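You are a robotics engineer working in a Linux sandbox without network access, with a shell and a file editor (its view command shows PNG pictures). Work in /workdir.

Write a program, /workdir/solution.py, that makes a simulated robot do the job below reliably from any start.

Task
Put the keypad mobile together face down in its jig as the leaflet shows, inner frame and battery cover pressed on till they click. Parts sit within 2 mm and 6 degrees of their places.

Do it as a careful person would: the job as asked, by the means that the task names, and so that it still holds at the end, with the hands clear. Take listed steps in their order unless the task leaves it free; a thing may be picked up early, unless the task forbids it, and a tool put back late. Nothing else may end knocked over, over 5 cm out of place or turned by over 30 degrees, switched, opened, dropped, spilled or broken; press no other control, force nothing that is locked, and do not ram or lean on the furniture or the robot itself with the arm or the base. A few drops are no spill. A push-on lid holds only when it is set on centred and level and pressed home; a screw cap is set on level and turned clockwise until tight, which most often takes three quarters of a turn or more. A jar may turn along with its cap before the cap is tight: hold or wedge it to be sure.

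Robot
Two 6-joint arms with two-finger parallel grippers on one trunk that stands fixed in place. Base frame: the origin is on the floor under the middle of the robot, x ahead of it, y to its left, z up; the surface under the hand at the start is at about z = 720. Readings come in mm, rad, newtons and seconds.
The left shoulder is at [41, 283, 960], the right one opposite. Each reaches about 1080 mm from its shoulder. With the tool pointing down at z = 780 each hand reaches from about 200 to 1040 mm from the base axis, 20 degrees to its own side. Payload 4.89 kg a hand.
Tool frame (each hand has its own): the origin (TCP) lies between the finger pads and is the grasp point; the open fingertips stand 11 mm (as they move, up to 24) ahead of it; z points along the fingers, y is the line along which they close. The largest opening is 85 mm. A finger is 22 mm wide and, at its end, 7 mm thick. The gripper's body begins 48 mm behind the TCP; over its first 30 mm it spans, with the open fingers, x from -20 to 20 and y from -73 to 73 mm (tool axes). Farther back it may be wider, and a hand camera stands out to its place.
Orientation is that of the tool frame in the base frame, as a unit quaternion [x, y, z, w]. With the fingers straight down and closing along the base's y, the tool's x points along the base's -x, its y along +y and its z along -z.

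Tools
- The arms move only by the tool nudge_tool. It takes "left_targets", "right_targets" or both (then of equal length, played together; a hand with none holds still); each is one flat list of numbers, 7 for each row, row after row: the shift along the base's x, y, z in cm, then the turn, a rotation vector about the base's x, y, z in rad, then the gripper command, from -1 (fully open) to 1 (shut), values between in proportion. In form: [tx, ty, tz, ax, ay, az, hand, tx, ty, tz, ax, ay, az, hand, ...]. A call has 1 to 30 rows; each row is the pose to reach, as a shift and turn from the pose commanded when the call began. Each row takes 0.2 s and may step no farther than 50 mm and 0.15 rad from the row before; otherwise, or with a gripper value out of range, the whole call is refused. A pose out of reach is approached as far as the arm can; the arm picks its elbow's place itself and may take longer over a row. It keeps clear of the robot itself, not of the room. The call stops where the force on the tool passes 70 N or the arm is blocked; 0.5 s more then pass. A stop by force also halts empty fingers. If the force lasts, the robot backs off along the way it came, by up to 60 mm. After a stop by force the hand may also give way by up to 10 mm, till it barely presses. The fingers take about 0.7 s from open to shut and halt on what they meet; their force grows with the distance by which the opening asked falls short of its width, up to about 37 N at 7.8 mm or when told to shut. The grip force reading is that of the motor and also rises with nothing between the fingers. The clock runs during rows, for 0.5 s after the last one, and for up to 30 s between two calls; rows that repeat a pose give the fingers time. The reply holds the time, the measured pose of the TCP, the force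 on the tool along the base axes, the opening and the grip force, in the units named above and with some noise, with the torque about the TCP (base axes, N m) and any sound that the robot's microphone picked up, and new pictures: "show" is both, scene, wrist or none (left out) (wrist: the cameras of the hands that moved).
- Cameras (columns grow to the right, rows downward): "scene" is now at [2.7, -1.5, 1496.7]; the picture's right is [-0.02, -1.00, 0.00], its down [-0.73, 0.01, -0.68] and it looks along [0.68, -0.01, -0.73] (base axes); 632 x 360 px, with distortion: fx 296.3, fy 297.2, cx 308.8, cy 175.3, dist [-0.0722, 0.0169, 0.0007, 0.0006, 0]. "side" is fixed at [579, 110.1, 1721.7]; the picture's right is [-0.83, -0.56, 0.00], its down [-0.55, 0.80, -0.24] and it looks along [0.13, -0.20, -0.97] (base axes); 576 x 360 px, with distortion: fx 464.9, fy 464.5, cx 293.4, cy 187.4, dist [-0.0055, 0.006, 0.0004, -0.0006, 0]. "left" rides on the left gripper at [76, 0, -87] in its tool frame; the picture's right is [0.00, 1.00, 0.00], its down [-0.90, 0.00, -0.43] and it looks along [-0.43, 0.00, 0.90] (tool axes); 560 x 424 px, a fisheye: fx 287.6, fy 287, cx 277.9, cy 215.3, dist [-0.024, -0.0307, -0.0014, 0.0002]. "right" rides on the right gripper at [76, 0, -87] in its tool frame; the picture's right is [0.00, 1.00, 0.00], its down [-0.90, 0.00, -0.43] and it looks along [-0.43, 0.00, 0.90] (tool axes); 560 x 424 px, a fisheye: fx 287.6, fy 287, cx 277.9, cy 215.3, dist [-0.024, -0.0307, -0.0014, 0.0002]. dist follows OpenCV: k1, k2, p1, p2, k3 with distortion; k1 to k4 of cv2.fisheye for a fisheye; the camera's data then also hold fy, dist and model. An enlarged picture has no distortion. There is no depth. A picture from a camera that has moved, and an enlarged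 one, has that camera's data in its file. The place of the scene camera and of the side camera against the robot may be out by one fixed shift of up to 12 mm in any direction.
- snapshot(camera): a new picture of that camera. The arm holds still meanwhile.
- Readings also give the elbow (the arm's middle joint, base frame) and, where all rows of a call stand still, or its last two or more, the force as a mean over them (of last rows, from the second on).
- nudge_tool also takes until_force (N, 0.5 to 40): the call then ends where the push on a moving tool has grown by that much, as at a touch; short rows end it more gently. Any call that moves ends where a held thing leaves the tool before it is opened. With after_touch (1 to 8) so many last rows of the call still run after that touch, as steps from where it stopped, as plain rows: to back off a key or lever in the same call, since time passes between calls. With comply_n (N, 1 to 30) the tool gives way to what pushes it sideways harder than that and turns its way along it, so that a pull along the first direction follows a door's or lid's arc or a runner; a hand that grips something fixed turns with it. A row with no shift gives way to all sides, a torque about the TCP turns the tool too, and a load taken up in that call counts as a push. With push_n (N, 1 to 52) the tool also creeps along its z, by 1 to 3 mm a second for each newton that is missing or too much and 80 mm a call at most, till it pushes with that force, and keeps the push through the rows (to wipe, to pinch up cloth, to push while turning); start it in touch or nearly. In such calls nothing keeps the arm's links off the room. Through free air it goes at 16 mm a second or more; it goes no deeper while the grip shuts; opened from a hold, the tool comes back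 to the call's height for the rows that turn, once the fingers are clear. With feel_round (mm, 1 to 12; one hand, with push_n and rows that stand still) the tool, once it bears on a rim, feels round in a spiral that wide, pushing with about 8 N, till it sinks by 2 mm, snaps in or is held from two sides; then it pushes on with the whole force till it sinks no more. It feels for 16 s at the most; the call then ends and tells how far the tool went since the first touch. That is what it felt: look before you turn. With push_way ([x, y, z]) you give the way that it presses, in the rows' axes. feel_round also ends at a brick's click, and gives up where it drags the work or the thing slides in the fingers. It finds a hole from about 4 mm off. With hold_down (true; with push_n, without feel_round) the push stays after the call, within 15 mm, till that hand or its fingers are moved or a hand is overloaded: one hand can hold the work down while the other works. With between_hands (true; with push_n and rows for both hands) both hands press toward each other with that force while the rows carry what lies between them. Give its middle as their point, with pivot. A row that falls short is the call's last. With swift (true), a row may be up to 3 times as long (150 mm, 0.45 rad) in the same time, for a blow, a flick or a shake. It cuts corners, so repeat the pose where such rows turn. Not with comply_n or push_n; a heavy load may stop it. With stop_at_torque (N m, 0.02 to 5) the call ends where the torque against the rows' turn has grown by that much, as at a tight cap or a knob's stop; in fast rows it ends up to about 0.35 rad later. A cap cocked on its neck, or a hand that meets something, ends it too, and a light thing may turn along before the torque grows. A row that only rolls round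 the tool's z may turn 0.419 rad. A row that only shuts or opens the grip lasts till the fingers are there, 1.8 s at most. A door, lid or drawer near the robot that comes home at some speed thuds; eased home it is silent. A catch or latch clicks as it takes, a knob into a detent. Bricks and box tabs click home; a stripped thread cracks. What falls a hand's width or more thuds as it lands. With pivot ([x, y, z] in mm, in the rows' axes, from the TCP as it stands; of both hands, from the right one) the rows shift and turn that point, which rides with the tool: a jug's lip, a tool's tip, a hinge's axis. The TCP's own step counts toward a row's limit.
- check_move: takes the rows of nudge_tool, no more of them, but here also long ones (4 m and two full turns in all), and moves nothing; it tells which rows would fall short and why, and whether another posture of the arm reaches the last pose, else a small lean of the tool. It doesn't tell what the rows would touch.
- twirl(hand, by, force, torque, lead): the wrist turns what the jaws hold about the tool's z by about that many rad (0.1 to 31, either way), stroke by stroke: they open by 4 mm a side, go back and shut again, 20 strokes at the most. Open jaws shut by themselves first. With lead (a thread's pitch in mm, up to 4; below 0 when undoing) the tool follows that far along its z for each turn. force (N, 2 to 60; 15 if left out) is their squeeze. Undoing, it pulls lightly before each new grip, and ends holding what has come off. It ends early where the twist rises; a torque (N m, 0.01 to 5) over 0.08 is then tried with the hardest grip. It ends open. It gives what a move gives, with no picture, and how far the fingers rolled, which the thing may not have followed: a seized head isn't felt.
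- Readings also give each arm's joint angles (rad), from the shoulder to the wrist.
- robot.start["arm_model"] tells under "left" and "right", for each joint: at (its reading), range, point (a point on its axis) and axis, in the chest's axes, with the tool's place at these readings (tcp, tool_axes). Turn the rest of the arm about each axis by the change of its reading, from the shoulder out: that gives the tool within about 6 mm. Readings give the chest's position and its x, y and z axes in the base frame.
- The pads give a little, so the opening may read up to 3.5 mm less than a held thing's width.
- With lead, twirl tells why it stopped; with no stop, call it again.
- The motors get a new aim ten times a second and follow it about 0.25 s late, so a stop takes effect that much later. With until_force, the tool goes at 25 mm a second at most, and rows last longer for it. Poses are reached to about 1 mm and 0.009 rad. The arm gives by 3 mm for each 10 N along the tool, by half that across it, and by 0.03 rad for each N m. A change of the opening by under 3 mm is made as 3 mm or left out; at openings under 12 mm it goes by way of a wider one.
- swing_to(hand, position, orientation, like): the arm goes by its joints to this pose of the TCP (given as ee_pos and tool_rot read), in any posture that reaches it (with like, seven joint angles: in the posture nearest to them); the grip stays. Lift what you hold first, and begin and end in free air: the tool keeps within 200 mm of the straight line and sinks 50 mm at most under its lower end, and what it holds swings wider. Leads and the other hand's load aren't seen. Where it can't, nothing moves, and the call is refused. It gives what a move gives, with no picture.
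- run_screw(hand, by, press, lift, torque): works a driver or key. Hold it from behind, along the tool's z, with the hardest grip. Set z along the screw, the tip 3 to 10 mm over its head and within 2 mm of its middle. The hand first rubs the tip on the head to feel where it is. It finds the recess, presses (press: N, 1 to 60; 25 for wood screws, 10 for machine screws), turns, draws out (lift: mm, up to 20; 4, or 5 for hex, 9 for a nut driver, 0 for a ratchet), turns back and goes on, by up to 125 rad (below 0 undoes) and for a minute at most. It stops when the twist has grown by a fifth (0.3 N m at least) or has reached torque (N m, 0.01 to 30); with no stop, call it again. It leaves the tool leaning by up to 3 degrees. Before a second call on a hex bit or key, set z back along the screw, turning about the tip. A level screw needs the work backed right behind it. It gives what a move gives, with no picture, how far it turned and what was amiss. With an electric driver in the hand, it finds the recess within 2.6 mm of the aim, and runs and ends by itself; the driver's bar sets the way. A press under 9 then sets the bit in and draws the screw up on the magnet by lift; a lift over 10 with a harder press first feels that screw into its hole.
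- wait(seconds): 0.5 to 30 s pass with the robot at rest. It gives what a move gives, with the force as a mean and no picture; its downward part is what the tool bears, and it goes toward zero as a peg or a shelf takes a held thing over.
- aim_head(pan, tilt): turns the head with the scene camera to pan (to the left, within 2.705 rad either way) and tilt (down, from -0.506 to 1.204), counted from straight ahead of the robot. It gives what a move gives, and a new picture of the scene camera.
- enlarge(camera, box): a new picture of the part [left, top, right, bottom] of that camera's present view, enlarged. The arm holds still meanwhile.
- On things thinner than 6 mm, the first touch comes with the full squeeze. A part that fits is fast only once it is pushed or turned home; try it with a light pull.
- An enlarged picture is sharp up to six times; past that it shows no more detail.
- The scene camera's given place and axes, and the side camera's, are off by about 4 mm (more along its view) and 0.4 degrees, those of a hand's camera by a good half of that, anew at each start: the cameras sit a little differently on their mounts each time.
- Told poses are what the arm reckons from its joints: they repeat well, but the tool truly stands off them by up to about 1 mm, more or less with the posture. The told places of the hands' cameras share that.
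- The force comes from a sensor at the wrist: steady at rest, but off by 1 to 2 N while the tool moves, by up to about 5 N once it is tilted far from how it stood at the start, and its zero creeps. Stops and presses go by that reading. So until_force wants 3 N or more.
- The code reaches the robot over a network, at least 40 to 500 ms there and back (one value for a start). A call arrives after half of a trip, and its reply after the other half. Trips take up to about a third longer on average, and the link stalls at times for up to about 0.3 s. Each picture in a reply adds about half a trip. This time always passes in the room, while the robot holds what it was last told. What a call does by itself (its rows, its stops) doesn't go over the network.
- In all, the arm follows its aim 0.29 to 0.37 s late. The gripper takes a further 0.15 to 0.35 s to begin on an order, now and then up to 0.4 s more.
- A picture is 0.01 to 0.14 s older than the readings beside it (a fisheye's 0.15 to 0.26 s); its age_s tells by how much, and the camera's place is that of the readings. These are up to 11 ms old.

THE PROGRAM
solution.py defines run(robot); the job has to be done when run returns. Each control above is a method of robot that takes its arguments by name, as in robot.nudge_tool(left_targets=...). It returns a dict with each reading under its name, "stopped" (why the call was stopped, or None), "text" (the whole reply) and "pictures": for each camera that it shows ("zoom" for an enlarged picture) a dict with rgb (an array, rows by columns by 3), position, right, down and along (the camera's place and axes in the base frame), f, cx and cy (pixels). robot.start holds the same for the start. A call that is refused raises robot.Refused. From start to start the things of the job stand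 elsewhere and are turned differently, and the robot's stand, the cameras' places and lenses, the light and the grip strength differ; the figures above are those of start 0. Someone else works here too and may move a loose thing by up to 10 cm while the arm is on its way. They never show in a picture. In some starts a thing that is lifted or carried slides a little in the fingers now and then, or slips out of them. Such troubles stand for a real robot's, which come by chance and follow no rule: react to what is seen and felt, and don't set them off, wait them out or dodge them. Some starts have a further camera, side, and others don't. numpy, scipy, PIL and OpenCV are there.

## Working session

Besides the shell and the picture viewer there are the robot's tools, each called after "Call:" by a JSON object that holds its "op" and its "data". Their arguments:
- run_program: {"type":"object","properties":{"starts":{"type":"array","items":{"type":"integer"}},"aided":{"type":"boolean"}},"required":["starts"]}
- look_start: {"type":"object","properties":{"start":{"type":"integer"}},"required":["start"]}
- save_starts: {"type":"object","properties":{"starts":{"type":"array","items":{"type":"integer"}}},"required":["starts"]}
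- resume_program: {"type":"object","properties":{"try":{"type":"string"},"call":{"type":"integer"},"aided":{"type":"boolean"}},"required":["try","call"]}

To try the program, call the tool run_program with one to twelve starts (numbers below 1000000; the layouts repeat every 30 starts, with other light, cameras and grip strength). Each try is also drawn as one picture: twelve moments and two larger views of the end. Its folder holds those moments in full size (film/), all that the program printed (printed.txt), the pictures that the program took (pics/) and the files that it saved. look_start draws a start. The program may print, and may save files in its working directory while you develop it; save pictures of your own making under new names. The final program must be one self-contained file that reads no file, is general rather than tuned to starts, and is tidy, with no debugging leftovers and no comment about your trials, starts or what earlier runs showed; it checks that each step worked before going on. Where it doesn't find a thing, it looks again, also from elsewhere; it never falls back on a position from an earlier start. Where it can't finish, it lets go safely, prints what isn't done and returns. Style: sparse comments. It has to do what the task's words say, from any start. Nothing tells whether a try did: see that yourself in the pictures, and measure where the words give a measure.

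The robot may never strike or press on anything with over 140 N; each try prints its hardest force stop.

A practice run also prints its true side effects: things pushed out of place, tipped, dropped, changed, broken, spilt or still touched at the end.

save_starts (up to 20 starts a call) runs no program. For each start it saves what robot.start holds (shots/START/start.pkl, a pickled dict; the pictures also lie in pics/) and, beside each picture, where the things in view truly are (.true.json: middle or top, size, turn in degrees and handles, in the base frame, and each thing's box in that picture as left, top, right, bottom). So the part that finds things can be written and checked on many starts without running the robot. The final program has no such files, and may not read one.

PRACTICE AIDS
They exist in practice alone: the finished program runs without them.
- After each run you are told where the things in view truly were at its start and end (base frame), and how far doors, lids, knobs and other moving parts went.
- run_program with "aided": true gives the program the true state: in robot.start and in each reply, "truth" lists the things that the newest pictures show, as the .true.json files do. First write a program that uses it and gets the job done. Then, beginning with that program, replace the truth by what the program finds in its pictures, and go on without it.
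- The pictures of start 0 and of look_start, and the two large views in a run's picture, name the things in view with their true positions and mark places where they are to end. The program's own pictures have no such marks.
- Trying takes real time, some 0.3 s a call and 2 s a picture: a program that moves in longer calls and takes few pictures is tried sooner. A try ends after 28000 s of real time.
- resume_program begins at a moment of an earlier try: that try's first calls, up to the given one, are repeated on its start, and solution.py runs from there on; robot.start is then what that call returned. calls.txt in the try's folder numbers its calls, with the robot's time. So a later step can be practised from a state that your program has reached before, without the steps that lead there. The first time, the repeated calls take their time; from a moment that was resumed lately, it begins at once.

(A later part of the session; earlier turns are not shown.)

Call:
{"op": "run_program", "data": {"starts": [70,71,72,73,74,75,76,77,78,79,90,91]}}

```text
start 70: the program ran to its end; ended at 2107 s after 933 calls; force stops 0; side effects: none; picture: runs/062_start70/film.png
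truly, at the start (base frame, mm): blue front shell middle [799.0, 239.0, 725.0], turned -98.0 degrees; red earpiece middle [767.0, -16.0, 722.0], turned 44.0 degrees; silver charging socket middle [871.0, -121.0, 722.0], turned -97.0 degrees; white display middle [859.0, -179.0, 722.0], turned -70.0 degrees; grey keypad middle [693.0, 198.0, 723.0], turned 164.0 degrees; green main board middle [968.0, 75.0, 730.0], turned -85.0 degrees; yellow torch lamp middle [751.0, -85.0, 723.0], turned 167.0 degrees; black phone camera middle [922.0, -180.0, 723.0], turned -86.0 degrees; gold vibration motor middle [794.0, -194.0, 723.0], turned -179.0 degrees; orange ringer middle [659.0, -142.0, 723.0], turned -18.0 degrees; keypad mobile battery middle [986.0, -45.0, 723.0], turned 85.0 degrees; grey inner frame middle [673.0, 14.0, 725.0], turned 89.0 degrees; blue battery cover middle [646.0, 313.0, 724.0], turned 3.0 degrees; brown mailer right inner wall middle [722.0, 417.0, 721.0], turned to 0.0 degrees (shut 90.0, open 0.0); return label middle [873.0, 355.0, 795.0], turned -90.0 degrees; brown mailer right wall top middle [722.0, 449.0, 721.0], turned to 0.0 degrees (shut 90.0, open 0.0)
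truly, at the end (base frame, mm): blue front shell middle [840.0, 20.0, 741.0], turned -90.0 degrees; red earpiece middle [840.0, 73.0, 740.0], turned -90.0 degrees; silver charging socket middle [840.0, -36.0, 740.0], turned -90.0 degrees; white display middle [840.0, 45.0, 740.0], turned -90.0 degrees; grey keypad middle [840.0, -3.0, 740.0], turned -90.0 degrees; green main board middle [840.0, 19.0, 745.0], turned -90.0 degrees; yellow torch lamp middle [840.0, 74.0, 751.0], turned -90.0 degrees; black phone camera middle [840.0, 60.0, 751.0], turned 180.0 degrees; gold vibration motor middle [839.0, 23.0, 751.0], turned -88.0 degrees; orange ringer middle [840.0, 41.0, 751.0], turned 90.0 degrees; keypad mobile battery middle [839.0, -12.0, 751.0], turned -90.0 degrees; grey inner frame middle [840.0, 20.0, 745.0], turned -90.0 degrees; blue battery cover middle [793.0, 23.0, 738.0], turned -93.0 degrees; brown mailer right front ear middle [637.0, 490.0, 721.0], turned to -0.0 degrees (shut 90.0, open 0.0); brown mailer front wall middle [636.0, 610.0, 721.0], turned to 0.0 degrees (shut 90.0, open 0.0); brown mailer left front ear middle [637.0, 730.0, 721.0], turned to -0.0 degrees (shut 90.0, open 0.0)
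truly, parts that move: brown mailer right inner wall turns from 90 (shut) to 0 (open) degrees: 0 at the start, 0 to 0 on the way, 0 at the end; brown mailer right wall top turns from 90 (shut) to 0 (open) degrees: 0 at the start, 0 to 0 on the way, 0 at the end; brown mailer right front ear turns from 90 (shut) to 0 (open) degrees: -0 at the start, -0 to -0 on the way, -0 at the end; brown mailer front wall turns from 90 (shut) to 0 (open) degrees: 0 at the start, 0 to 0 on the way, 0 at the end; brown mailer left front ear turns from 90 (shut) to 0 (open) degrees: -0 at the start, -0 to -0 on the way, -0 at the end
Trying again, as the earpiece was dropped (test).
Trying again, as the charging socket has slid in the fingers.
Trying again, as the display was dropped (test).
Trying again, as the display slipped out of the fingers.
Trying again, as the keypad was dropped (test).
Trying again, as the inner frame was dropped (test).
Trying again, as the camera has slid in the fingers.
Trying again, as the camera has slid in the fingers.
Trying again, as the battery is not where it was.
Trying again, as the battery cover was dropped (test).
Trying again, as the fingers are held up beside the battery cover.
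Trying again, as the fingers are held up beside the battery cover.
Trying again, as the fingers are held up beside the battery cover.
Trying again, as the fingers are held up beside the battery cover.
Trying again, as the fingers are held up beside the battery cover.
Stopped, as the test is over. Not fitted: battery cover
real 3497s cpu 301s

start 71: the program ran to its end; ended at 2410 s after 933 calls; force stops 0; side effects: none; picture: runs/062_start71/film.png
truly, at the start (base frame, mm): blue front shell middle [645.0, -280.0, 725.0], turned -8.0 degrees; red earpiece middle [748.0, 30.0, 722.0], turned -151.0 degrees; silver charging socket middle [572.0, 166.0, 722.0], turned -131.0 degrees; white display middle [769.0, 159.0, 722.0], turned 96.0 degrees; grey keypad middle [813.0, 76.0, 723.0], turned -113.0 degrees; green main board middle [894.0, -19.0, 730.0], turned -93.0 degrees; yellow torch lamp middle [626.0, -187.0, 723.0], turned -52.0 degrees; black phone camera middle [739.0, -31.0, 723.0], turned 140.0 degrees; gold vibration motor middle [839.0, -251.0, 723.0], turned 61.0 degrees; orange ringer middle [862.0, -117.0, 723.0], turned -81.0 degrees; keypad mobile battery middle [856.0, -179.0, 723.0], turned -125.0 degrees; grey inner frame middle [597.0, -57.0, 725.0], turned -78.0 degrees; blue battery cover middle [647.0, 118.0, 724.0], turned -78.0 degrees; return label middle [823.0, 255.0, 795.0], turned -90.0 degrees; brown mailer right inner wall middle [672.0, 317.0, 721.0], turned to 0.0 degrees (shut 90.0, open 0.0); brown mailer right wall top middle [672.0, 349.0, 721.0], turned to 0.0 degrees (shut 90.0, open 0.0)
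truly, at the end (base frame, mm): blue front shell middle [790.0, -81.0, 741.0], turned -90.0 degrees; red earpiece middle [791.0, -27.0, 740.0], turned -90.0 degrees; silver charging socket middle [791.0, -135.0, 740.0], turned 90.0 degrees; white display middle [791.0, -55.0, 740.0], turned -90.0 degrees; grey keypad middle [790.0, -104.0, 740.0], turned -90.0 degrees; green main board middle [791.0, -81.0, 745.0], turned -90.0 degrees; yellow torch lamp middle [626.0, -187.0, 723.0], turned -52.0 degrees; black phone camera middle [790.0, -41.0, 751.0], turned 0.0 degrees; gold vibration motor middle [791.0, -77.0, 751.0], turned 59.0 degrees; orange ringer middle [873.0, -72.0, 723.0], turned -94.0 degrees; keypad mobile battery middle [856.0, -179.0, 723.0], turned -125.0 degrees; grey inner frame middle [790.0, -81.0, 745.0], turned -90.0 degrees; blue battery cover middle [647.0, 118.0, 724.0], turned -78.0 degrees; brown mailer front wall middle [586.0, 510.0, 721.0], turned to 0.0 degrees (shut 90.0, open 0.0); brown mailer left front ear middle [587.0, 630.0, 721.0], turned to -0.0 degrees (shut 90.0, open 0.0); brown mailer right front ear middle [587.0, 390.0, 721.0], turned to -0.0 degrees (shut 90.0, open 0.0)
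truly, parts that move: brown mailer right inner wall turns from 90 (shut) to 0 (open) degrees: 0 at the start, 0 to 0 on the way, 0 at the end; brown mailer right wall top turns from 90 (shut) to 0 (open) degrees: 0 at the start, 0 to 0 on the way, 0 at the end; brown mailer right lid wing turns from 90 (shut) to 0 (open) degrees: 0 at the start, 0 to 0 on the way, 0 at the end; brown mailer front wall turns from 90 (shut) to 0 (open) degrees: 0 at the start, 0 to 0 on the way, 0 at the end; brown mailer left front ear turns from 90 (shut) to 0 (open) degrees: -0 at the start, -0 to -0 on the way, -0 at the end; brown mailer right front ear turns from 90 (shut) to 0 (open) degrees: -0 at the start, -0 to -0 on the way, -0 at the end; brown mailer right outer wall turns from 90 (shut) to 0 (open) degrees: -0 at the start, -0 to -0 on the way, -0 at the end
Trying again, as the front shell was dropped (test).
Trying again, as the fingers missed the front shell.
Trying again, as the fingers missed the front shell.
Trying again, as the fingers missed the front shell.
Trying again, as the fingers missed the front shell.
Trying again, as the fingers missed the front shell.
Trying again, as the fingers missed the front shell.
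Trying again, as the earpiece was dropped (test).
Trying again, as the fingers missed the earpiece.
Trying again, as the fingers missed the earpiece.
Trying again, as the fingers missed the earpiece.
Trying again, as the display was dropped (test).
Trying again, as the keypad was dropped (test).
Trying again, as the main board was dropped (test).
Trying again, as the fingers are held up beside the main board.
Trying again, as the main board slipped out of the fingers.
Trying again, as the fingers are held up beside the main board.
Trying again, as the fingers are held up beside the main board.
Trying again, as the fingers are held up beside the main board.
Trying again, as the fingers are held up beside the main board.
Trying again, as the fingers are held up beside the main board.
Trying again, as the fingers are held up beside the camera.
Trying again, as the fingers are held up beside the camera.
Trying again, as the fingers are held up beside the camera.
Stopped, as the test is over. Not fitted: torch lamp, ringer, battery, battery cover
real 3749s cpu 369s

start 72: the program ran to its end; ended at 1831 s after 735 calls; force stops 2, the hardest at 70 N; side effects: none; picture: runs/062_start72/film.png
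truly, at the start (base frame, mm): blue front shell middle [810.0, -251.0, 725.0], turned 153.0 degrees; red earpiece middle [877.0, 210.0, 722.0], turned -14.0 degrees; silver charging socket middle [832.0, 75.0, 722.0], turned 90.0 degrees; white display middle [822.0, 133.0, 722.0], turned 108.0 degrees; grey keypad middle [786.0, 24.0, 723.0], turned 12.0 degrees; green main board middle [992.0, 73.0, 730.0], turned -85.0 degrees; yellow torch lamp middle [945.0, -224.0, 723.0], turned 120.0 degrees; black phone camera middle [860.0, -157.0, 723.0], turned -25.0 degrees; orange ringer middle [796.0, -33.0, 723.0], turned 146.0 degrees; keypad mobile battery middle [919.0, -134.0, 723.0], turned 32.0 degrees; grey inner frame middle [706.0, 183.0, 725.0], turned 68.0 degrees; blue battery cover middle [699.0, -72.0, 724.0], turned -7.0 degrees
truly, at the end (base frame, mm): blue front shell middle [890.0, 20.0, 741.0], turned -90.0 degrees; red earpiece middle [890.0, 73.0, 740.0], turned 90.0 degrees; silver charging socket middle [790.0, 75.0, 722.0], turned -180.0 degrees; white display middle [822.0, 133.0, 722.0], turned 108.0 degrees; grey keypad middle [786.0, 24.0, 723.0], turned 12.0 degrees; green main board middle [992.0, 73.0, 730.0], turned -85.0 degrees; yellow torch lamp middle [945.0, -224.0, 723.0], turned 120.0 degrees; black phone camera middle [860.0, -157.0, 723.0], turned -25.0 degrees; orange ringer middle [776.0, 48.0, 735.0], turned -176.0 degrees; keypad mobile battery middle [919.0, -134.0, 723.0], turned 32.0 degrees; grey inner frame middle [706.0, 183.0, 725.0], turned 68.0 degrees; blue battery cover middle [699.0, -72.0, 724.0], turned -7.0 degrees; brown mailer right front ear middle [687.0, 490.0, 721.0], turned to -0.0 degrees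 (shut 90.0, open 0.0); brown mailer front wall middle [686.0, 610.0, 721.0], turned to 0.0 degrees (shut 90.0, open 0.0)
truly, parts that move: brown mailer right inner wall turns from 90 (shut) to 0 (open) degrees: 0 at the start, 0 to 0 on the way, 0 at the end; brown mailer right wall top turns from 90 (shut) to 0 (open) degrees: 0 at the start, 0 to 0 on the way, 0 at the end; brown mailer right front ear turns from 90 (shut) to 0 (open) degrees: -0 at the start, -0 to -0 on the way, -0 at the end; brown mailer front wall turns from 90 (shut) to 0 (open) degrees: 0 at the start, 0 to 0 on the way, 0 at the end
Trying again, as the earpiece was dropped (test).
Trying again, as the earpiece slipped out of the fingers.
Trying again, as the earpiece slipped out of the fingers.
Trying again, as the charging socket was dropped (test).
Trying again, as the fingers are held up beside the charging socket.
Trying again, as the fingers are held up beside the charging socket.
Trying again, as the fingers are held up beside the charging socket.
Trying again, as the fingers are held up beside the charging socket.
Trying again, as the fingers are held up beside the charging socket.
Trying again, as the fingers are held up beside the charging socket.
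Trying again, as the charging socket is not where it was.
Trying again, as the right arm was stopped (stopped in row 2 (right hand): the force on the tool passed its limit at 70 N (the readings are from after the stop); the commanded pose is now the measured one).
Trying again, as the right arm was stopped (stopped in row 2 (right hand): the force on the tool passed its limit at 70 N (the readings are from after the stop); the commanded pose is now the measured one).
Trying again, as the charging socket is not where it was.
Trying again, as the fingers are held up beside the charging socket.
Stopped, as the charging socket could not be fitted. Not fitted: charging socket, display, keypad, main board, inner frame, camera, vibration motor, torch lamp, ringer, battery, battery cover
real 2975s cpu 375s

start 73: the program ran to its end; ended at 1447 s after 541 calls; force stops 0; side effects: none; picture: runs/062_start73/film.png
truly, at the start (base frame, mm): blue front shell middle [763.0, 21.0, 725.0], turned -146.0 degrees; red earpiece middle [766.0, 106.0, 722.0], turned -14.0 degrees; silver charging socket middle [811.0, -125.0, 722.0], turned -144.0 degrees; white display middle [933.0, 164.0, 722.0], turned -89.0 degrees; grey keypad middle [1000.0, -117.0, 723.0], turned 27.0 degrees; green main board middle [997.0, 54.0, 730.0], turned -95.0 degrees; yellow torch lamp middle [812.0, -81.0, 723.0], turned -110.0 degrees; black phone camera middle [638.0, 17.0, 723.0], turned 37.0 degrees; gold vibration motor middle [1007.0, -265.0, 723.0], turned 175.0 degrees; orange ringer middle [888.0, -98.0, 723.0], turned 132.0 degrees; keypad mobile battery middle [892.0, -164.0, 723.0], turned -30.0 degrees; grey inner frame middle [701.0, -181.0, 725.0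], turned 140.0 degrees; blue battery cover middle [772.0, 191.0, 724.0], turned 150.0 degrees; brown mailer right front ear middle [687.0, 490.0, 721.0], turned to -0.0 degrees (shut 90.0, open 0.0); brown mailer right inner wall middle [772.0, 417.0, 721.0], turned to 0.0 degrees (shut 90.0, open 0.0); brown mailer right wall top middle [772.0, 449.0, 721.0], turned to 0.0 degrees (shut 90.0, open 0.0)
truly, at the end (base frame, mm): blue front shell middle [890.0, 20.0, 741.0], turned -90.0 degrees; red earpiece middle [890.0, 74.0, 740.0], turned 90.0 degrees; silver charging socket middle [890.0, -35.0, 740.0], turned 90.0 degrees; white display middle [890.0, 45.0, 740.0], turned -90.0 degrees; grey keypad middle [890.0, -3.0, 740.0], turned -90.0 degrees; green main board middle [985.0, 201.0, 722.0], turned -97.0 degrees; yellow torch lamp middle [812.0, -81.0, 723.0], turned -110.0 degrees; black phone camera middle [638.0, 17.0, 723.0], turned 37.0 degrees; gold vibration motor middle [1007.0, -265.0, 723.0], turned 175.0 degrees; orange ringer middle [888.0, -98.0, 723.0], turned 132.0 degrees; keypad mobile battery middle [892.0, -164.0, 723.0], turned -30.0 degrees; grey inner frame middle [701.0, -181.0, 725.0], turned 140.0 degrees; blue battery cover middle [772.0, 191.0, 724.0], turned 150.0 degrees; brown mailer right front ear middle [687.0, 490.0, 721.0], turned to -0.0 degrees (shut 90.0, open 0.0); brown mailer front wall middle [686.0, 610.0, 721.0], turned to 0.0 degrees (shut 90.0, open 0.0)
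truly, parts that move: brown mailer right front ear turns from 90 (shut) to 0 (open) degrees: -0 at the start, -0 to -0 on the way, -0 at the end; brown mailer right inner wall turns from 90 (shut) to 0 (open) degrees: 0 at the start, 0 to 0 on the way, 0 at the end; brown mailer right wall top turns from 90 (shut) to 0 (open) degrees: 0 at the start, 0 to 0 on the way, 0 at the end; brown mailer front wall turns from 90 (shut) to 0 (open) degrees: 0 at the start, 0 to 0 on the way, 0 at the end
Trying again, as the fingers missed the keypad.
Trying again, as the keypad is not where it was.
Trying again, as the keypad was dropped (test).
Trying again, as the main board was dropped (test).
Trying again, as the main board slipped out of the fingers.
Trying again, as the main board lies out of reach.
Trying again, as the main board lies out of reach.
Trying again, as the main board lies out of reach.
Trying again, as the main board lies out of reach.
Trying again, as the main board lies out of reach.
Trying again, as the main board lies out of reach.
Trying again, as the main board lies out of reach.
Trying again, as the main board lies out of reach.
Trying again, as the main board lies out of reach.
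Trying again, as the main board lies out of reach.
Trying again, as the main board lies out of reach.
Trying again, as the main board lies out of reach.
Trying again, as the main board lies out of reach.
Trying again, as the main board lies out of reach.
Trying again, as the main board lies out of reach.
Trying again, as the main board lies out of reach.
Trying again, as the main board lies out of reach.
Stopped, as the main board could not be fitted. Not fitted: main board, inner frame, camera, vibration motor, torch lamp, ringer, battery, battery cover
real 2542s cpu 370s

start 74: the program ran to its end; ended at 1831 s after 866 calls; force stops 0; side effects: none; picture: runs/062_start74/film.png
truly, at the start (base frame, mm): blue front shell middle [568.0, 58.0, 725.0], turned 63.0 degrees; red earpiece middle [754.0, -87.0, 722.0], turned 146.0 degrees; silver charging socket middle [701.0, 401.0, 722.0], turned 18.0 degrees; white display middle [891.0, 266.0, 722.0], turned 94.0 degrees; grey keypad middle [725.0, 277.0, 723.0], turned 83.0 degrees; green main board middle [861.0, 163.0, 730.0], turned -53.0 degrees; yellow torch lamp middle [718.0, -8.0, 723.0], turned 176.0 degrees; black phone camera middle [675.0, 54.0, 723.0], turned 59.0 degrees; gold vibration motor middle [805.0, -67.0, 723.0], turned -150.0 degrees; orange ringer middle [671.0, -50.0, 723.0], turned 65.0 degrees; keypad mobile battery middle [866.0, -29.0, 723.0], turned -140.0 degrees; grey inner frame middle [644.0, -114.0, 725.0], turned 2.0 degrees; blue battery cover middle [570.0, 281.0, 724.0], turned -96.0 degrees; return label middle [773.0, 455.0, 795.0], turned -90.0 degrees; brown mailer right inner wall middle [622.0, 517.0, 721.0], turned to 0.0 degrees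 (shut 90.0, open 0.0); brown mailer right wall top middle [622.0, 549.0, 721.0], turned to 0.0 degrees (shut 90.0, open 0.0)
truly, at the end (base frame, mm): blue front shell middle [740.0, 120.0, 741.0], turned -90.0 degrees; red earpiece middle [740.0, 173.0, 740.0], turned -90.0 degrees; silver charging socket middle [739.0, 65.0, 740.0], turned -90.0 degrees; white display middle [740.0, 144.0, 740.0], turned -90.0 degrees; grey keypad middle [740.0, 97.0, 740.0], turned -90.0 degrees; green main board middle [740.0, 119.0, 745.0], turned -90.0 degrees; yellow torch lamp middle [740.0, 174.0, 751.0], turned -90.0 degrees; black phone camera middle [740.0, 159.0, 751.0], turned 180.0 degrees; gold vibration motor middle [740.0, 123.0, 751.0], turned -1.0 degrees; orange ringer middle [739.0, 141.0, 751.0], turned 90.0 degrees; keypad mobile battery middle [739.0, 88.0, 751.0], turned -90.0 degrees; grey inner frame middle [740.0, 120.0, 745.0], turned -90.0 degrees; blue battery cover middle [740.0, 120.0, 752.0], turned -90.0 degrees; brown mailer right front ear middle [537.0, 590.0, 721.0], turned to -0.0 degrees (shut 90.0, open 0.0); brown mailer right inner wall middle [622.0, 517.0, 721.0], turned to 0.0 degrees (shut 90.0, open 0.0); brown mailer right wall top middle [622.0, 549.0, 721.0], turned to 0.0 degrees (shut 90.0, open 0.0)
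truly, parts that move: brown mailer right inner wall turns from 90 (shut) to 0 (open) degrees: 0 at the start, 0 to 0 on the way, 0 at the end; brown mailer right wall top turns from 90 (shut) to 0 (open) degrees: 0 at the start, 0 to 0 on the way, 0 at the end; brown mailer right front ear turns from 90 (shut) to 0 (open) degrees: -0 at the start, -0 to -0 on the way, -0 at the end
Trying again, as the front shell slipped out of the fingers.
Trying again, as the display was dropped (test).
Trying again, as the display slipped out of the fingers.
Trying again, as the vibration motor was dropped (test).
Trying again, as the ringer was dropped (test).
Trying again, as the battery was dropped (test).
Trying again, as the battery slipped out of the fingers.
Trying again, as the battery is not where it was.
The mobile is assembled.
real 3094s cpu 273s

start 75: the program ran to its end; ended at 2771 s after 934 calls; force stops 0; side effects: none; picture: runs/062_start75/film.png
truly, at the start (base frame, mm): blue front shell middle [713.0, -133.0, 725.0], turned 69.0 degrees; red earpiece middle [722.0, 221.0, 722.0], turned 90.0 degrees; silver charging socket middle [643.0, -19.0, 722.0], turned -50.0 degrees; white display middle [932.0, 162.0, 722.0], turned 4.0 degrees; grey keypad middle [842.0, 187.0, 723.0], turned 109.0 degrees; green main board middle [924.0, -40.0, 730.0], turned -91.0 degrees; yellow torch lamp middle [637.0, 80.0, 723.0], turned -88.0 degrees; black phone camera middle [987.0, -181.0, 723.0], turned -137.0 degrees; gold vibration motor middle [921.0, 61.0, 723.0], turned -123.0 degrees; orange ringer middle [936.0, -164.0, 723.0], turned -69.0 degrees; keypad mobile battery middle [890.0, -278.0, 723.0], turned 55.0 degrees;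 grey inner frame middle [722.0, -278.0, 725.0], turned 6.0 degrees; blue battery cover middle [639.0, 258.0, 724.0], turned 68.0 degrees; brown mailer right inner wall middle [722.0, 367.0, 721.0], turned to 0.0 degrees (shut 90.0, open 0.0); brown mailer right front ear middle [637.0, 440.0, 721.0], turned to -0.0 degrees (shut 90.0, open 0.0); brown mailer right wall top middle [722.0, 399.0, 721.0], turned to 0.0 degrees (shut 90.0, open 0.0)
truly, at the end (base frame, mm): blue front shell middle [840.0, -31.0, 741.0], turned -90.0 degrees; red earpiece middle [841.0, 24.0, 740.0], turned 90.0 degrees; silver charging socket middle [841.0, -86.0, 740.0], turned -89.0 degrees; white display middle [841.0, -6.0, 740.0], turned -90.0 degrees; grey keypad middle [840.0, -53.0, 740.0], turned -90.0 degrees; green main board middle [840.0, -31.0, 745.0], turned -90.0 degrees; yellow torch lamp middle [637.0, 80.0, 723.0], turned -88.0 degrees; gold vibration motor middle [840.0, -27.0, 751.0], turned 147.0 degrees; orange ringer middle [936.0, -164.0, 723.0], turned -69.0 degrees; keypad mobile battery middle [890.0, -278.0, 723.0], turned 55.0 degrees; grey inner frame middle [840.0, -31.0, 745.0], turned -90.0 degrees; blue battery cover middle [639.0, 258.0, 724.0], turned 68.0 degrees; brown mailer front wall middle [636.0, 560.0, 721.0], turned to 0.0 degrees (shut 90.0, open 0.0); brown mailer right front ear middle [637.0, 440.0, 721.0], turned to -0.0 degrees (shut 90.0, open 0.0); brown mailer left front ear middle [637.0, 680.0, 721.0], turned to -0.0 degrees (shut 90.0, open 0.0); brown mailer middle [722.0, 560.0, 721.0], turned -90.0 degrees
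truly, parts that move: brown mailer right inner wall turns from 90 (shut) to 0 (open) degrees: 0 at the start, 0 to 0 on the way, 0 at the end; brown mailer right front ear turns from 90 (shut) to 0 (open) degrees: -0 at the start, -0 to -0 on the way, -0 at the end; brown mailer right wall top turns from 90 (shut) to 0 (open) degrees: 0 at the start, 0 to 0 on the way, 0 at the end; brown mailer front wall turns from 90 (shut) to 0 (open) degrees: 0 at the start, 0 to 0 on the way, 0 at the end; brown mailer left front ear turns from 90 (shut) to 0 (open) degrees: -0 at the start, -0 to -0 on the way, -0 at the end; brown mailer right lid wing turns from 90 (shut) to 0 (open) degrees: 0 at the start, 0 to 0 on the way, 0 at the end
Trying again, as the front shell slipped out of the fingers.
Trying again, as the main board was dropped (test).
Trying again, as the main board is not where it was.
Trying again, as the fingers are held up beside the main board.
Trying again, as the fingers are held up beside the main board.
Trying again, as the fingers are held up beside the main board.
Trying again, as the fingers are held up beside the main board.
Trying again, as the fingers are held up beside the main board.
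Trying again, as the main board slipped out of the fingers.
Trying again, as the fingers are held up beside the main board.
Trying again, as the fingers are held up beside the main board.
Trying again, as the camera was dropped (test).
Stopped, as the test is over. Not fitted: torch lamp, ringer, battery, battery cover
real 4857s cpu 684s

start 76: the program ran to its end; ended at 2311 s after 935 calls; force stops 0; side effects: none; picture: runs/062_start76/film.png
truly, at the start (base frame, mm): blue front shell middle [507.0, 76.0, 725.0], turned -96.0 degrees; red earpiece middle [576.0, 90.0, 722.0], turned -118.0 degrees; silver charging socket middle [565.0, -3.0, 722.0], turned -146.0 degrees; white display middle [809.0, 89.0, 722.0], turned 146.0 degrees; grey keypad middle [747.0, 267.0, 723.0], turned 127.0 degrees; green main board middle [823.0, 234.0, 730.0], turned -82.0 degrees; yellow torch lamp middle [887.0, 139.0, 723.0], turned -44.0 degrees; black phone camera middle [655.0, 271.0, 723.0], turned 133.0 degrees; gold vibration motor middle [660.0, 46.0, 723.0], turned 173.0 degrees; orange ringer middle [777.0, -5.0, 723.0], turned -29.0 degrees; keypad mobile battery middle [771.0, -75.0, 723.0], turned -7.0 degrees; grey inner frame middle [608.0, -73.0, 725.0], turned 16.0 degrees; blue battery cover middle [657.0, 369.0, 724.0], turned 150.0 degrees; return label middle [773.0, 455.0, 795.0], turned -90.0 degrees; brown mailer right inner wall middle [622.0, 517.0, 721.0], turned to 0.0 degrees (shut 90.0, open 0.0); brown mailer right wall top middle [622.0, 549.0, 721.0], turned to 0.0 degrees (shut 90.0, open 0.0)
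truly, at the end (base frame, mm): blue front shell middle [740.0, 119.0, 741.0], turned -90.0 degrees; red earpiece middle [740.0, 173.0, 740.0], turned -90.0 degrees; silver charging socket middle [741.0, 65.0, 740.0], turned 90.0 degrees; white display middle [740.0, 145.0, 740.0], turned -90.0 degrees; grey keypad middle [740.0, 97.0, 740.0], turned -90.0 degrees; green main board middle [741.0, 119.0, 745.0], turned -90.0 degrees; yellow torch lamp middle [740.0, 174.0, 751.0], turned 91.0 degrees; black phone camera middle [740.0, 159.0, 751.0], turned -90.0 degrees; gold vibration motor middle [740.0, 123.0, 751.0], turned -77.0 degrees; orange ringer middle [777.0, -5.0, 723.0], turned -29.0 degrees; keypad mobile battery middle [771.0, -75.0, 723.0], turned -7.0 degrees; grey inner frame middle [740.0, 119.0, 745.0], turned -90.0 degrees; blue battery cover middle [657.0, 369.0, 724.0], turned 150.0 degrees; brown mailer right front ear middle [537.0, 590.0, 721.0], turned to -0.0 degrees (shut 90.0, open 0.0); brown mailer right inner wall middle [622.0, 517.0, 721.0], turned to 0.0 degrees (shut 90.0, open 0.0); brown mailer right wall top middle [622.0, 549.0, 721.0], turned to 0.0 degrees (shut 90.0, open 0.0)
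truly, parts that move: brown mailer right inner wall turns from 90 (shut) to 0 (open) degrees: 0 at the start, 0 to 0 on the way, 0 at the end; brown mailer right wall top turns from 90 (shut) to 0 (open) degrees: 0 at the start, 0 to 0 on the way, 0 at the end; brown mailer right front ear turns from 90 (shut) to 0 (open) degrees: -0 at the start, -0 to -0 on the way, -0 at the end
Trying again, as the front shell was dropped (test).
Trying again, as the fingers are held up beside the front shell.
Trying again, as the fingers are held up beside the front shell.
Trying again, as the main board was dropped (test).
Trying again, as the fingers are held up beside the main board.
Trying again, as the fingers are held up beside the main board.
Trying again, as the fingers are held up beside the main board.
Trying again, as the main board is not where it was.
Trying again, as the fingers are held up beside the main board.
Trying again, as the fingers are held up beside the main board.
Trying again, as the fingers are held up beside the main board.
Trying again, as the fingers are held up beside the main board.
Trying again, as the fingers are held up beside the main board.
Trying again, as the fingers are held up beside the main board.
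Trying again, as the fingers are held up beside the main board.
Trying again, as the fingers are held up beside the main board.
Trying again, as the fingers are held up beside the main board.
Trying again, as the fingers are held up beside the main board.
Trying again, as the inner frame was dropped (test).
Trying again, as the fingers are held up beside the inner frame.
Trying again, as the fingers are held up beside the inner frame.
Trying again, as the fingers are held up beside the inner frame.
Stopped, as the test is over. Not fitted: torch lamp, ringer, battery, battery cover
real 3893s cpu 554s

start 77: the program ran to its end; ended at 1675 s after 782 calls; force stops 0; side effects: none; picture: runs/062_start77/film.png
truly, at the start (base frame, mm): blue front shell middle [697.0, -74.0, 725.0], turned -67.0 degrees; red earpiece middle [962.0, 301.0, 722.0], turned 19.0 degrees; silver charging socket middle [607.0, 315.0, 722.0], turned 143.0 degrees; white display middle [665.0, 207.0, 722.0], turned 59.0 degrees; grey keypad middle [677.0, 110.0, 723.0], turned 15.0 degrees; green main board middle [874.0, 153.0, 730.0], turned -87.0 degrees; yellow torch lamp middle [548.0, 104.0, 723.0], turned -62.0 degrees; black phone camera middle [966.0, 5.0, 723.0], turned 25.0 degrees; gold vibration motor middle [872.0, 28.0, 723.0], turned 49.0 degrees; orange ringer middle [719.0, 30.0, 723.0], turned -57.0 degrees; keypad mobile battery middle [803.0, -22.0, 723.0], turned 16.0 degrees; grey inner frame middle [574.0, -90.0, 725.0], turned 105.0 degrees; blue battery cover middle [705.0, 328.0, 724.0], turned -171.0 degrees; return label middle [823.0, 455.0, 795.0], turned -90.0 degrees; brown mailer right inner wall middle [672.0, 517.0, 721.0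], turned to 0.0 degrees (shut 90.0, open 0.0); brown mailer right wall top middle [672.0, 549.0, 721.0], turned to 0.0 degrees (shut 90.0, open 0.0)
truly, at the end (base frame, mm): blue front shell middle [790.0, 120.0, 741.0], turned -90.0 degrees; red earpiece middle [790.0, 174.0, 740.0], turned 90.0 degrees; silver charging socket middle [789.0, 65.0, 740.0], turned 90.0 degrees; white display middle [790.0, 145.0, 740.0], turned -90.0 degrees; grey keypad middle [790.0, 97.0, 740.0], turned -90.0 degrees; green main board middle [790.0, 119.0, 745.0], turned -90.0 degrees; yellow torch lamp middle [790.0, 174.0, 751.0], turned 90.0 degrees; black phone camera middle [790.0, 159.0, 751.0], turned 90.0 degrees; gold vibration motor middle [790.0, 123.0, 751.0], turned -77.0 degrees; orange ringer middle [790.0, 141.0, 751.0], turned 90.0 degrees; keypad mobile battery middle [790.0, 88.0, 751.0], turned -90.0 degrees; grey inner frame middle [790.0, 120.0, 745.0], turned -90.0 degrees; blue battery cover middle [790.0, 120.0, 752.0], turned -90.0 degrees; brown mailer right front ear middle [587.0, 590.0, 721.0], turned to -0.0 degrees (shut 90.0, open 0.0); brown mailer front wall middle [586.0, 710.0, 721.0], turned to 0.0 degrees (shut 90.0, open 0.0); brown mailer right inner wall middle [672.0, 517.0, 721.0], turned to 0.0 degrees (shut 90.0, open 0.0)
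truly, parts that move: brown mailer right inner wall turns from 90 (shut) to 0 (open) degrees: 0 at the start, 0 to 0 on the way, 0 at the end; brown mailer right wall top turns from 90 (shut) to 0 (open) degrees: 0 at the start, 0 to 0 on the way, 0 at the end; brown mailer right front ear turns from 90 (shut) to 0 (open) degrees: -0 at the start, -0 to -0 on the way, -0 at the end; brown mailer front wall turns from 90 (shut) to 0 (open) degrees: 0 at the start, 0 to 0 on the way, 0 at the end
Trying again, as the front shell was dropped (test).
Trying again, as the earpiece was dropped (test).
Trying again, as the main board was dropped (test).
Trying again, as the inner frame was dropped (test).
Trying again, as the inner frame is held up over its seat.
Trying again, as the vibration motor was dropped (test).
The mobile is assembled.
real 2816s cpu 244s

start 78: the program ran to its end; ended at 1714 s after 781 calls; force stops 0; side effects: none; picture: runs/062_start78/film.png
truly, at the start (base frame, mm): blue front shell middle [759.0, -128.0, 725.0], turned -95.0 degrees; red earpiece middle [659.0, 133.0, 722.0], turned 42.0 degrees; silver charging socket middle [889.0, 56.0, 722.0], turned 90.0 degrees; white display middle [935.0, 273.0, 722.0], turned -100.0 degrees; grey keypad middle [785.0, 212.0, 723.0], turned -59.0 degrees; green main board middle [973.0, 84.0, 730.0], turned -92.0 degrees; yellow torch lamp middle [750.0, 25.0, 723.0], turned -44.0 degrees; black phone camera middle [816.0, -80.0, 723.0], turned 163.0 degrees; gold vibration motor middle [744.0, 150.0, 723.0], turned -126.0 degrees; orange ringer middle [974.0, -47.0, 723.0], turned 119.0 degrees; keypad mobile battery middle [908.0, -68.0, 723.0], turned 149.0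 degrees; grey inner frame middle [634.0, 18.0, 725.0], turned -73.0 degrees; blue battery cover middle [638.0, 313.0, 724.0], turned -110.0 degrees; return label middle [873.0, 405.0, 795.0], turned -90.0 degrees; brown mailer right inner wall middle [722.0, 467.0, 721.0], turned to 0.0 degrees (shut 90.0, open 0.0); brown mailer right wall top middle [722.0, 499.0, 721.0], turned to 0.0 degrees (shut 90.0, open 0.0)
truly, at the end (base frame, mm): blue front shell middle [840.0, 70.0, 741.0], turned -90.0 degrees; red earpiece middle [839.0, 124.0, 740.0], turned 90.0 degrees; silver charging socket middle [840.0, 15.0, 740.0], turned -91.0 degrees; white display middle [840.0, 95.0, 740.0], turned -90.0 degrees; grey keypad middle [840.0, 47.0, 740.0], turned -90.0 degrees; green main board middle [901.0, 133.0, 726.0], turned -90.0 degrees; yellow torch lamp middle [750.0, 25.0, 723.0], turned -44.0 degrees; black phone camera middle [816.0, -80.0, 723.0], turned 163.0 degrees; gold vibration motor middle [744.0, 150.0, 723.0], turned -126.0 degrees; orange ringer middle [974.0, -47.0, 723.0], turned 119.0 degrees; keypad mobile battery middle [908.0, -68.0, 723.0], turned 149.0 degrees; grey inner frame middle [634.0, 18.0, 725.0], turned -73.0 degrees; blue battery cover middle [638.0, 313.0, 724.0], turned -110.0 degrees; brown mailer right front ear middle [637.0, 540.0, 721.0], turned to -0.0 degrees (shut 90.0, open 0.0); brown mailer front wall middle [636.0, 660.0, 721.0], turned to 0.0 degrees (shut 90.0, open 0.0); brown mailer right outer wall middle [722.0, 532.0, 721.0], turned to -0.0 degrees (shut 90.0, open 0.0)
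truly, parts that move: brown mailer right inner wall turns from 90 (shut) to 0 (open) degrees: 0 at the start, 0 to 0 on the way, 0 at the end; brown mailer right wall top turns from 90 (shut) to 0 (open) degrees: 0 at the start, 0 to 0 on the way, 0 at the end; brown mailer right front ear turns from 90 (shut) to 0 (open) degrees: -0 at the start, -0 to -0 on the way, -0 at the end; brown mailer front wall turns from 90 (shut) to 0 (open) degrees: 0 at the start, 0 to 0 on the way, 0 at the end; brown mailer right outer wall turns from 90 (shut) to 0 (open) degrees: -0 at the start, -0 to -0 on the way, -0 at the end
Trying again, as the front shell is not where it was.
Trying again, as the charging socket was dropped (test).
Trying again, as the charging socket slipped out of the fingers.
Trying again, as the display was dropped (test).
Trying again, as the main board was dropped (test).
Trying again, as the fingers are held up beside the main board.
Trying again, as the fingers are held up beside the main board.
Trying again, as the fingers missed the main board.
Trying again, as the fingers missed the main board.
Trying again, as the fingers missed the main board.
Trying again, as the main board is not seen between the fingers.
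Trying again, as the fingers are held up beside the main board.
Trying again, as the fingers are held up beside the main board.
Trying again, as the fingers are held up beside the main board.
Trying again, as the fingers are held up beside the main board.
Trying again, as the fingers are held up beside the main board.
Trying again, as the fingers are held up beside the main board.
Trying again, as the fingers are held up beside the main board.
Trying again, as the fingers are held up beside the main board.
Trying again, as the fingers are held up beside the main board.
Trying again, as the fingers are held up beside the main board.
Trying again, as the fingers are held up beside the main board.
Stopped, as the main board could not be fitted. Not fitted: main board, inner frame, camera, vibration motor, torch lamp, ringer, battery, battery cover
real 2577s cpu 291s

start 79: the program ran to its end; ended at 2136 s after 757 calls; force stops 0; side effects: none; picture: runs/062_start79/film.png
truly, at the start (base frame, mm): blue front shell middle [747.0, -2.0, 725.0], turned -95.0 degrees; red earpiece middle [654.0, -74.0, 722.0], turned 41.0 degrees; silver charging socket middle [644.0, 142.0, 722.0], turned -40.0 degrees; white display middle [695.0, 129.0, 722.0], turned 35.0 degrees; grey keypad middle [888.0, 222.0, 723.0], turned 97.0 degrees; green main board middle [926.0, 56.0, 730.0], turned -90.0 degrees; yellow torch lamp middle [805.0, -85.0, 723.0], turned 166.0 degrees; black phone camera middle [611.0, -52.0, 723.0], turned -29.0 degrees; gold vibration motor middle [899.0, -233.0, 723.0], turned 154.0 degrees; orange ringer middle [750.0, -180.0, 723.0], turned -118.0 degrees; keypad mobile battery middle [884.0, -148.0, 723.0], turned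 -20.0 degrees; grey inner frame middle [620.0, 45.0, 725.0], turned 1.0 degrees; blue battery cover middle [690.0, 258.0, 724.0], turned 71.0 degrees; brown mailer right inner wall middle [722.0, 417.0, 721.0], turned to 0.0 degrees (shut 90.0, open 0.0); brown mailer right wall top middle [722.0, 449.0, 721.0], turned to 0.0 degrees (shut 90.0, open 0.0); brown mailer right front ear middle [637.0, 490.0, 721.0], turned to -0.0 degrees (shut 90.0, open 0.0)
truly, at the end (base frame, mm): blue front shell middle [840.0, 20.0, 741.0], turned -90.0 degrees; red earpiece middle [839.0, 73.0, 740.0], turned 90.0 degrees; silver charging socket middle [840.0, -35.0, 740.0], turned -90.0 degrees; white display middle [839.0, 45.0, 740.0], turned -90.0 degrees; grey keypad middle [840.0, -3.0, 740.0], turned -90.0 degrees; green main board middle [895.0, -58.0, 727.0], turned -90.0 degrees; yellow torch lamp middle [805.0, -85.0, 723.0], turned 166.0 degrees; black phone camera middle [611.0, -52.0, 723.0], turned -29.0 degrees; gold vibration motor middle [899.0, -233.0, 723.0], turned 154.0 degrees; orange ringer middle [750.0, -180.0, 723.0], turned -118.0 degrees; keypad mobile battery middle [884.0, -148.0, 723.0], turned -20.0 degrees; grey inner frame middle [620.0, 45.0, 725.0], turned 1.0 degrees; blue battery cover middle [690.0, 258.0, 724.0], turned 71.0 degrees; brown mailer right front ear middle [637.0, 490.0, 721.0], turned to -0.0 degrees (shut 90.0, open 0.0); brown mailer front wall middle [636.0, 610.0, 721.0], turned to 0.0 degrees (shut 90.0, open 0.0); brown mailer left front ear middle [637.0, 730.0, 721.0], turned to -0.0 degrees (shut 90.0, open 0.0)
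truly, parts that move: brown mailer right inner wall turns from 90 (shut) to 0 (open) degrees: 0 at the start, 0 to 0 on the way, 0 at the end; brown mailer right wall top turns from 90 (shut) to 0 (open) degrees: 0 at the start, 0 to 0 on the way, 0 at the end; brown mailer right front ear turns from 90 (shut) to 0 (open) degrees: -0 at the start, -0 to -0 on the way, -0 at the end; brown mailer front wall turns from 90 (shut) to 0 (open) degrees: 0 at the start, 0 to 0 on the way, 0 at the end; brown mailer left front ear turns from 90 (shut) to 0 (open) degrees: -0 at the start, -0 to -0 on the way, -0 at the end
Trying again, as the earpiece was dropped (test).
Trying again, as the display was dropped (test).
Trying again, as the main board was dropped (test).
Trying again, as the main board is not where it was.
Trying again, as the fingers are held up beside the main board.
Trying again, as the fingers are held up beside the main board.
Trying again, as the fingers are held up beside the main board.
Trying again, as the fingers are held up beside the main board.
Trying again, as the main board is not where it was.
Trying again, as the main board is not where it was.
Trying again, as the main board is not where it was.
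Trying again, as the fingers are held up beside the main board.
Trying again, as the fingers are held up beside the main board.
Trying again, as the fingers are held up beside the main board.
Trying again, as the fingers are held up beside the main board.
Trying again, as the fingers are held up beside the main board.
Trying again, as the fingers are held up beside the main board.
Trying again, as the fingers are held up beside the main board.
Trying again, as the fingers are held up beside the main board.
Trying again, as the fingers are held up beside the main board.
Stopped, as the main board could not be fitted. Not fitted: main board, inner frame, camera, vibration motor, torch lamp, ringer, battery, battery cover
real 3558s cpu 543s

start 90: the program ran to its end; ended at 2471 s after 934 calls; force stops 0; side effects: none; picture: runs/062_start90/film.png
truly, at the start (base frame, mm): blue front shell middle [709.0, -133.0, 725.0], turned 4.0 degrees; red earpiece middle [814.0, 245.0, 722.0], turned -19.0 degrees; silver charging socket middle [533.0, -44.0, 722.0], turned -48.0 degrees; white display middle [928.0, 146.0, 722.0], turned 146.0 degrees; grey keypad middle [911.0, 249.0, 723.0], turned 83.0 degrees; green main board middle [888.0, 41.0, 730.0], turned -82.0 degrees; yellow torch lamp middle [612.0, -190.0, 723.0], turned 129.0 degrees; black phone camera middle [939.0, -180.0, 723.0], turned -93.0 degrees; gold vibration motor middle [936.0, -72.0, 723.0], turned -107.0 degrees; orange ringer middle [827.0, -126.0, 723.0], turned 133.0 degrees; keypad mobile battery middle [787.0, -278.0, 723.0], turned 12.0 degrees; grey inner frame middle [671.0, 188.0, 725.0], turned 8.0 degrees; blue battery cover middle [661.0, 314.0, 724.0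], turned -168.0 degrees; return label middle [823.0, 355.0, 795.0], turned -90.0 degrees; brown mailer right inner wall middle [672.0, 417.0, 721.0], turned to 0.0 degrees (shut 90.0, open 0.0); brown mailer right wall top middle [672.0, 449.0, 721.0], turned to 0.0 degrees (shut 90.0, open 0.0)
truly, at the end (base frame, mm): blue front shell middle [791.0, 19.0, 741.0], turned -90.0 degrees; red earpiece middle [790.0, 73.0, 740.0], turned -90.0 degrees; silver charging socket middle [790.0, -35.0, 740.0], turned -90.0 degrees; white display middle [790.0, 44.0, 740.0], turned -90.0 degrees; grey keypad middle [791.0, -3.0, 740.0], turned -90.0 degrees; green main board middle [791.0, 19.0, 745.0], turned -90.0 degrees; yellow torch lamp middle [726.0, -34.0, 723.0], turned -136.0 degrees; black phone camera middle [791.0, 59.0, 751.0], turned 0.0 degrees; gold vibration motor middle [790.0, 23.0, 751.0], turned 101.0 degrees; orange ringer middle [827.0, -126.0, 723.0], turned 133.0 degrees; keypad mobile battery middle [787.0, -278.0, 723.0], turned 12.0 degrees; grey inner frame middle [791.0, 19.0, 745.0], turned -90.0 degrees; blue battery cover middle [661.0, 314.0, 724.0], turned -168.0 degrees; brown mailer right front ear middle [587.0, 490.0, 721.0], turned to -0.0 degrees (shut 90.0, open 0.0); brown mailer front wall middle [586.0, 610.0, 721.0], turned to 0.0 degrees (shut 90.0, open 0.0); brown mailer right outer wall middle [672.0, 482.0, 721.0], turned to -0.0 degrees (shut 90.0, open 0.0)
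truly, parts that move: brown mailer right inner wall turns from 90 (shut) to 0 (open) degrees: 0 at the start, 0 to 0 on the way, 0 at the end; brown mailer right wall top turns from 90 (shut) to 0 (open) degrees: 0 at the start, 0 to 0 on the way, 0 at the end; brown mailer right front ear turns from 90 (shut) to 0 (open) degrees: -0 at the start, -0 to -0 on the way, -0 at the end; brown mailer front wall turns from 90 (shut) to 0 (open) degrees: 0 at the start, 0 to 0 on the way, 0 at the end; brown mailer left front ear turns from 90 (shut) to 0 (open) degrees: -0 at the start, -0 to -0 on the way, -0 at the end; brown mailer right outer wall turns from 90 (shut) to 0 (open) degrees: -0 at the start, -0 to -0 on the way, -0 at the end; brown mailer right lid wing turns from 90 (shut) to 0 (open) degrees: 0 at the start, 0 to 0 on the way, 0 at the end
Trying again, as the front shell was dropped (test).
Trying again, as the fingers are held up beside the front shell.
Trying again, as the fingers are held up beside the front shell.
Trying again, as the fingers are held up beside the front shell.
Trying again, as the fingers are held up beside the front shell.
Trying again, as the fingers are held up beside the front shell.
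Trying again, as the fingers are held up beside the front shell.
Trying again, as the fingers are held up beside the front shell.
Trying again, as the fingers are held up beside the front shell.
Trying again, as the fingers are held up beside the front shell.
Trying again, as the fingers are held up beside the front shell.
Trying again, as the fingers are held up beside the front shell.
Trying again, as the earpiece was dropped (test).
Trying again, as the display was dropped (test).
Trying again, as the vibration motor was dropped (test).
Trying again, as the torch lamp was dropped (test).
Stopped, as the test is over. Not fitted: torch lamp, ringer, battery, battery cover
real 3768s cpu 407s

start 91: the program ran to its end; ended at 2316 s after 934 calls; force stops 0; side effects: none; picture: runs/062_start91/film.png
truly, at the start (base frame, mm): blue front shell middle [693.0, -237.0, 725.0], turned -161.0 degrees; red earpiece middle [638.0, 27.0, 722.0], turned 41.0 degrees; white display middle [733.0, 19.0, 722.0], turned 144.0 degrees; grey keypad middle [913.0, 78.0, 723.0], turned 36.0 degrees; green main board middle [909.0, -84.0, 730.0], turned -79.0 degrees; yellow torch lamp middle [751.0, -328.0, 723.0], turned 57.0 degrees; black phone camera middle [693.0, -97.0, 723.0], turned 68.0 degrees; orange ringer middle [637.0, -73.0, 723.0], turned -70.0 degrees; keypad mobile battery middle [870.0, -201.0, 723.0], turned -106.0 degrees; grey inner frame middle [560.0, -107.0, 725.0], turned -93.0 degrees; blue battery cover middle [723.0, 167.0, 724.0], turned 167.0 degrees; return label middle [823.0, 255.0, 795.0], turned -90.0 degrees; brown mailer right inner wall middle [672.0, 317.0, 721.0], turned to 0.0 degrees (shut 90.0, open 0.0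); brown mailer right wall top middle [672.0, 349.0, 721.0], turned to 0.0 degrees (shut 90.0, open 0.0); brown mailer right front ear middle [587.0, 390.0, 721.0], turned to -0.0 degrees (shut 90.0, open 0.0); brown mailer right outer wall middle [672.0, 382.0, 721.0], turned to -0.0 degrees (shut 90.0, open 0.0)
truly, at the end (base frame, mm): blue front shell middle [790.0, -80.0, 741.0], turned -90.0 degrees; red earpiece middle [789.0, -26.0, 740.0], turned -90.0 degrees; white display middle [789.0, -55.0, 740.0], turned -90.0 degrees; grey keypad middle [790.0, -103.0, 740.0], turned -90.0 degrees; green main board middle [790.0, -81.0, 745.0], turned -90.0 degrees; yellow torch lamp middle [751.0, -328.0, 723.0], turned 57.0 degrees; black phone camera middle [790.0, -41.0, 751.0], turned 1.0 degrees; orange ringer middle [637.0, -73.0, 723.0], turned -70.0 degrees; keypad mobile battery middle [870.0, -201.0, 723.0], turned -106.0 degrees; grey inner frame middle [790.0, -80.0, 745.0], turned -90.0 degrees; blue battery cover middle [723.0, 167.0, 724.0], turned 167.0 degrees; brown mailer front wall middle [586.0, 510.0, 721.0], turned to 0.0 degrees (shut 90.0, open 0.0); brown mailer left front ear middle [587.0, 630.0, 721.0], turned to -0.0 degrees (shut 90.0, open 0.0); brown mailer right front ear middle [587.0, 390.0, 721.0], turned to -0.0 degrees (shut 90.0, open 0.0); brown mailer middle [672.0, 510.0, 721.0], turned -90.0 degrees; brown mailer left outer wall middle [672.0, 638.0, 721.0], turned to -0.0 degrees (shut 90.0, open 0.0)
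truly, parts that move: brown mailer right inner wall turns from 90 (shut) to 0 (open) degrees: 0 at the start, 0 to 0 on the way, 0 at the end; brown mailer right wall top turns from 90 (shut) to 0 (open) degrees: 0 at the start, 0 to 0 on the way, 0 at the end; brown mailer right front ear turns from 90 (shut) to 0 (open) degrees: -0 at the start, -0 to -0 on the way, -0 at the end; brown mailer right outer wall turns from 90 (shut) to 0 (open) degrees: -0 at the start, -0 to -0 on the way, -0 at the end; brown mailer right lid wing turns from 90 (shut) to 0 (open) degrees: 0 at the start, 0 to 0 on the way, 0 at the end; brown mailer right back ear turns from 90 (shut) to 0 (open) degrees: 0 at the start, 0 to 0 on the way, 0 at the end; brown mailer front wall turns from 90 (shut) to 0 (open) degrees: 0 at the start, 0 to 0 on the way, 0 at the end; brown mailer left front ear turns from 90 (shut) to 0 (open) degrees: -0 at the start, -0 to -0 on the way, -0 at the end
Trying again, as the front shell slipped out of the fingers.
Trying again, as the fingers are held up beside the front shell.
Trying again, as the fingers are held up beside the front shell.
Trying again, as the fingers are held up beside the front shell.
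Trying again, as the fingers are held up beside the front shell.
Trying again, as the fingers are held up beside the front shell.
Trying again, as the fingers are held up beside the front shell.
Trying again, as the fingers are held up beside the front shell.
Trying again, as the fingers are held up beside the front shell.
Trying again, as the fingers missed the front shell.
Trying again, as the front shell slipped out of the fingers.
Trying again, as the fingers missed the front shell.
Trying again, as the earpiece was dropped (test).
Trying again, as the charging socket was dropped (test).
Trying again, as the charging socket slipped out of the fingers.
Trying again, as the keypad was dropped (test).
Trying again, as the camera was dropped (test).
Stopped, as the test is over. Not fitted: camera, vibration motor, torch lamp, ringer, battery, battery cover
real 3658s cpu 371s
```

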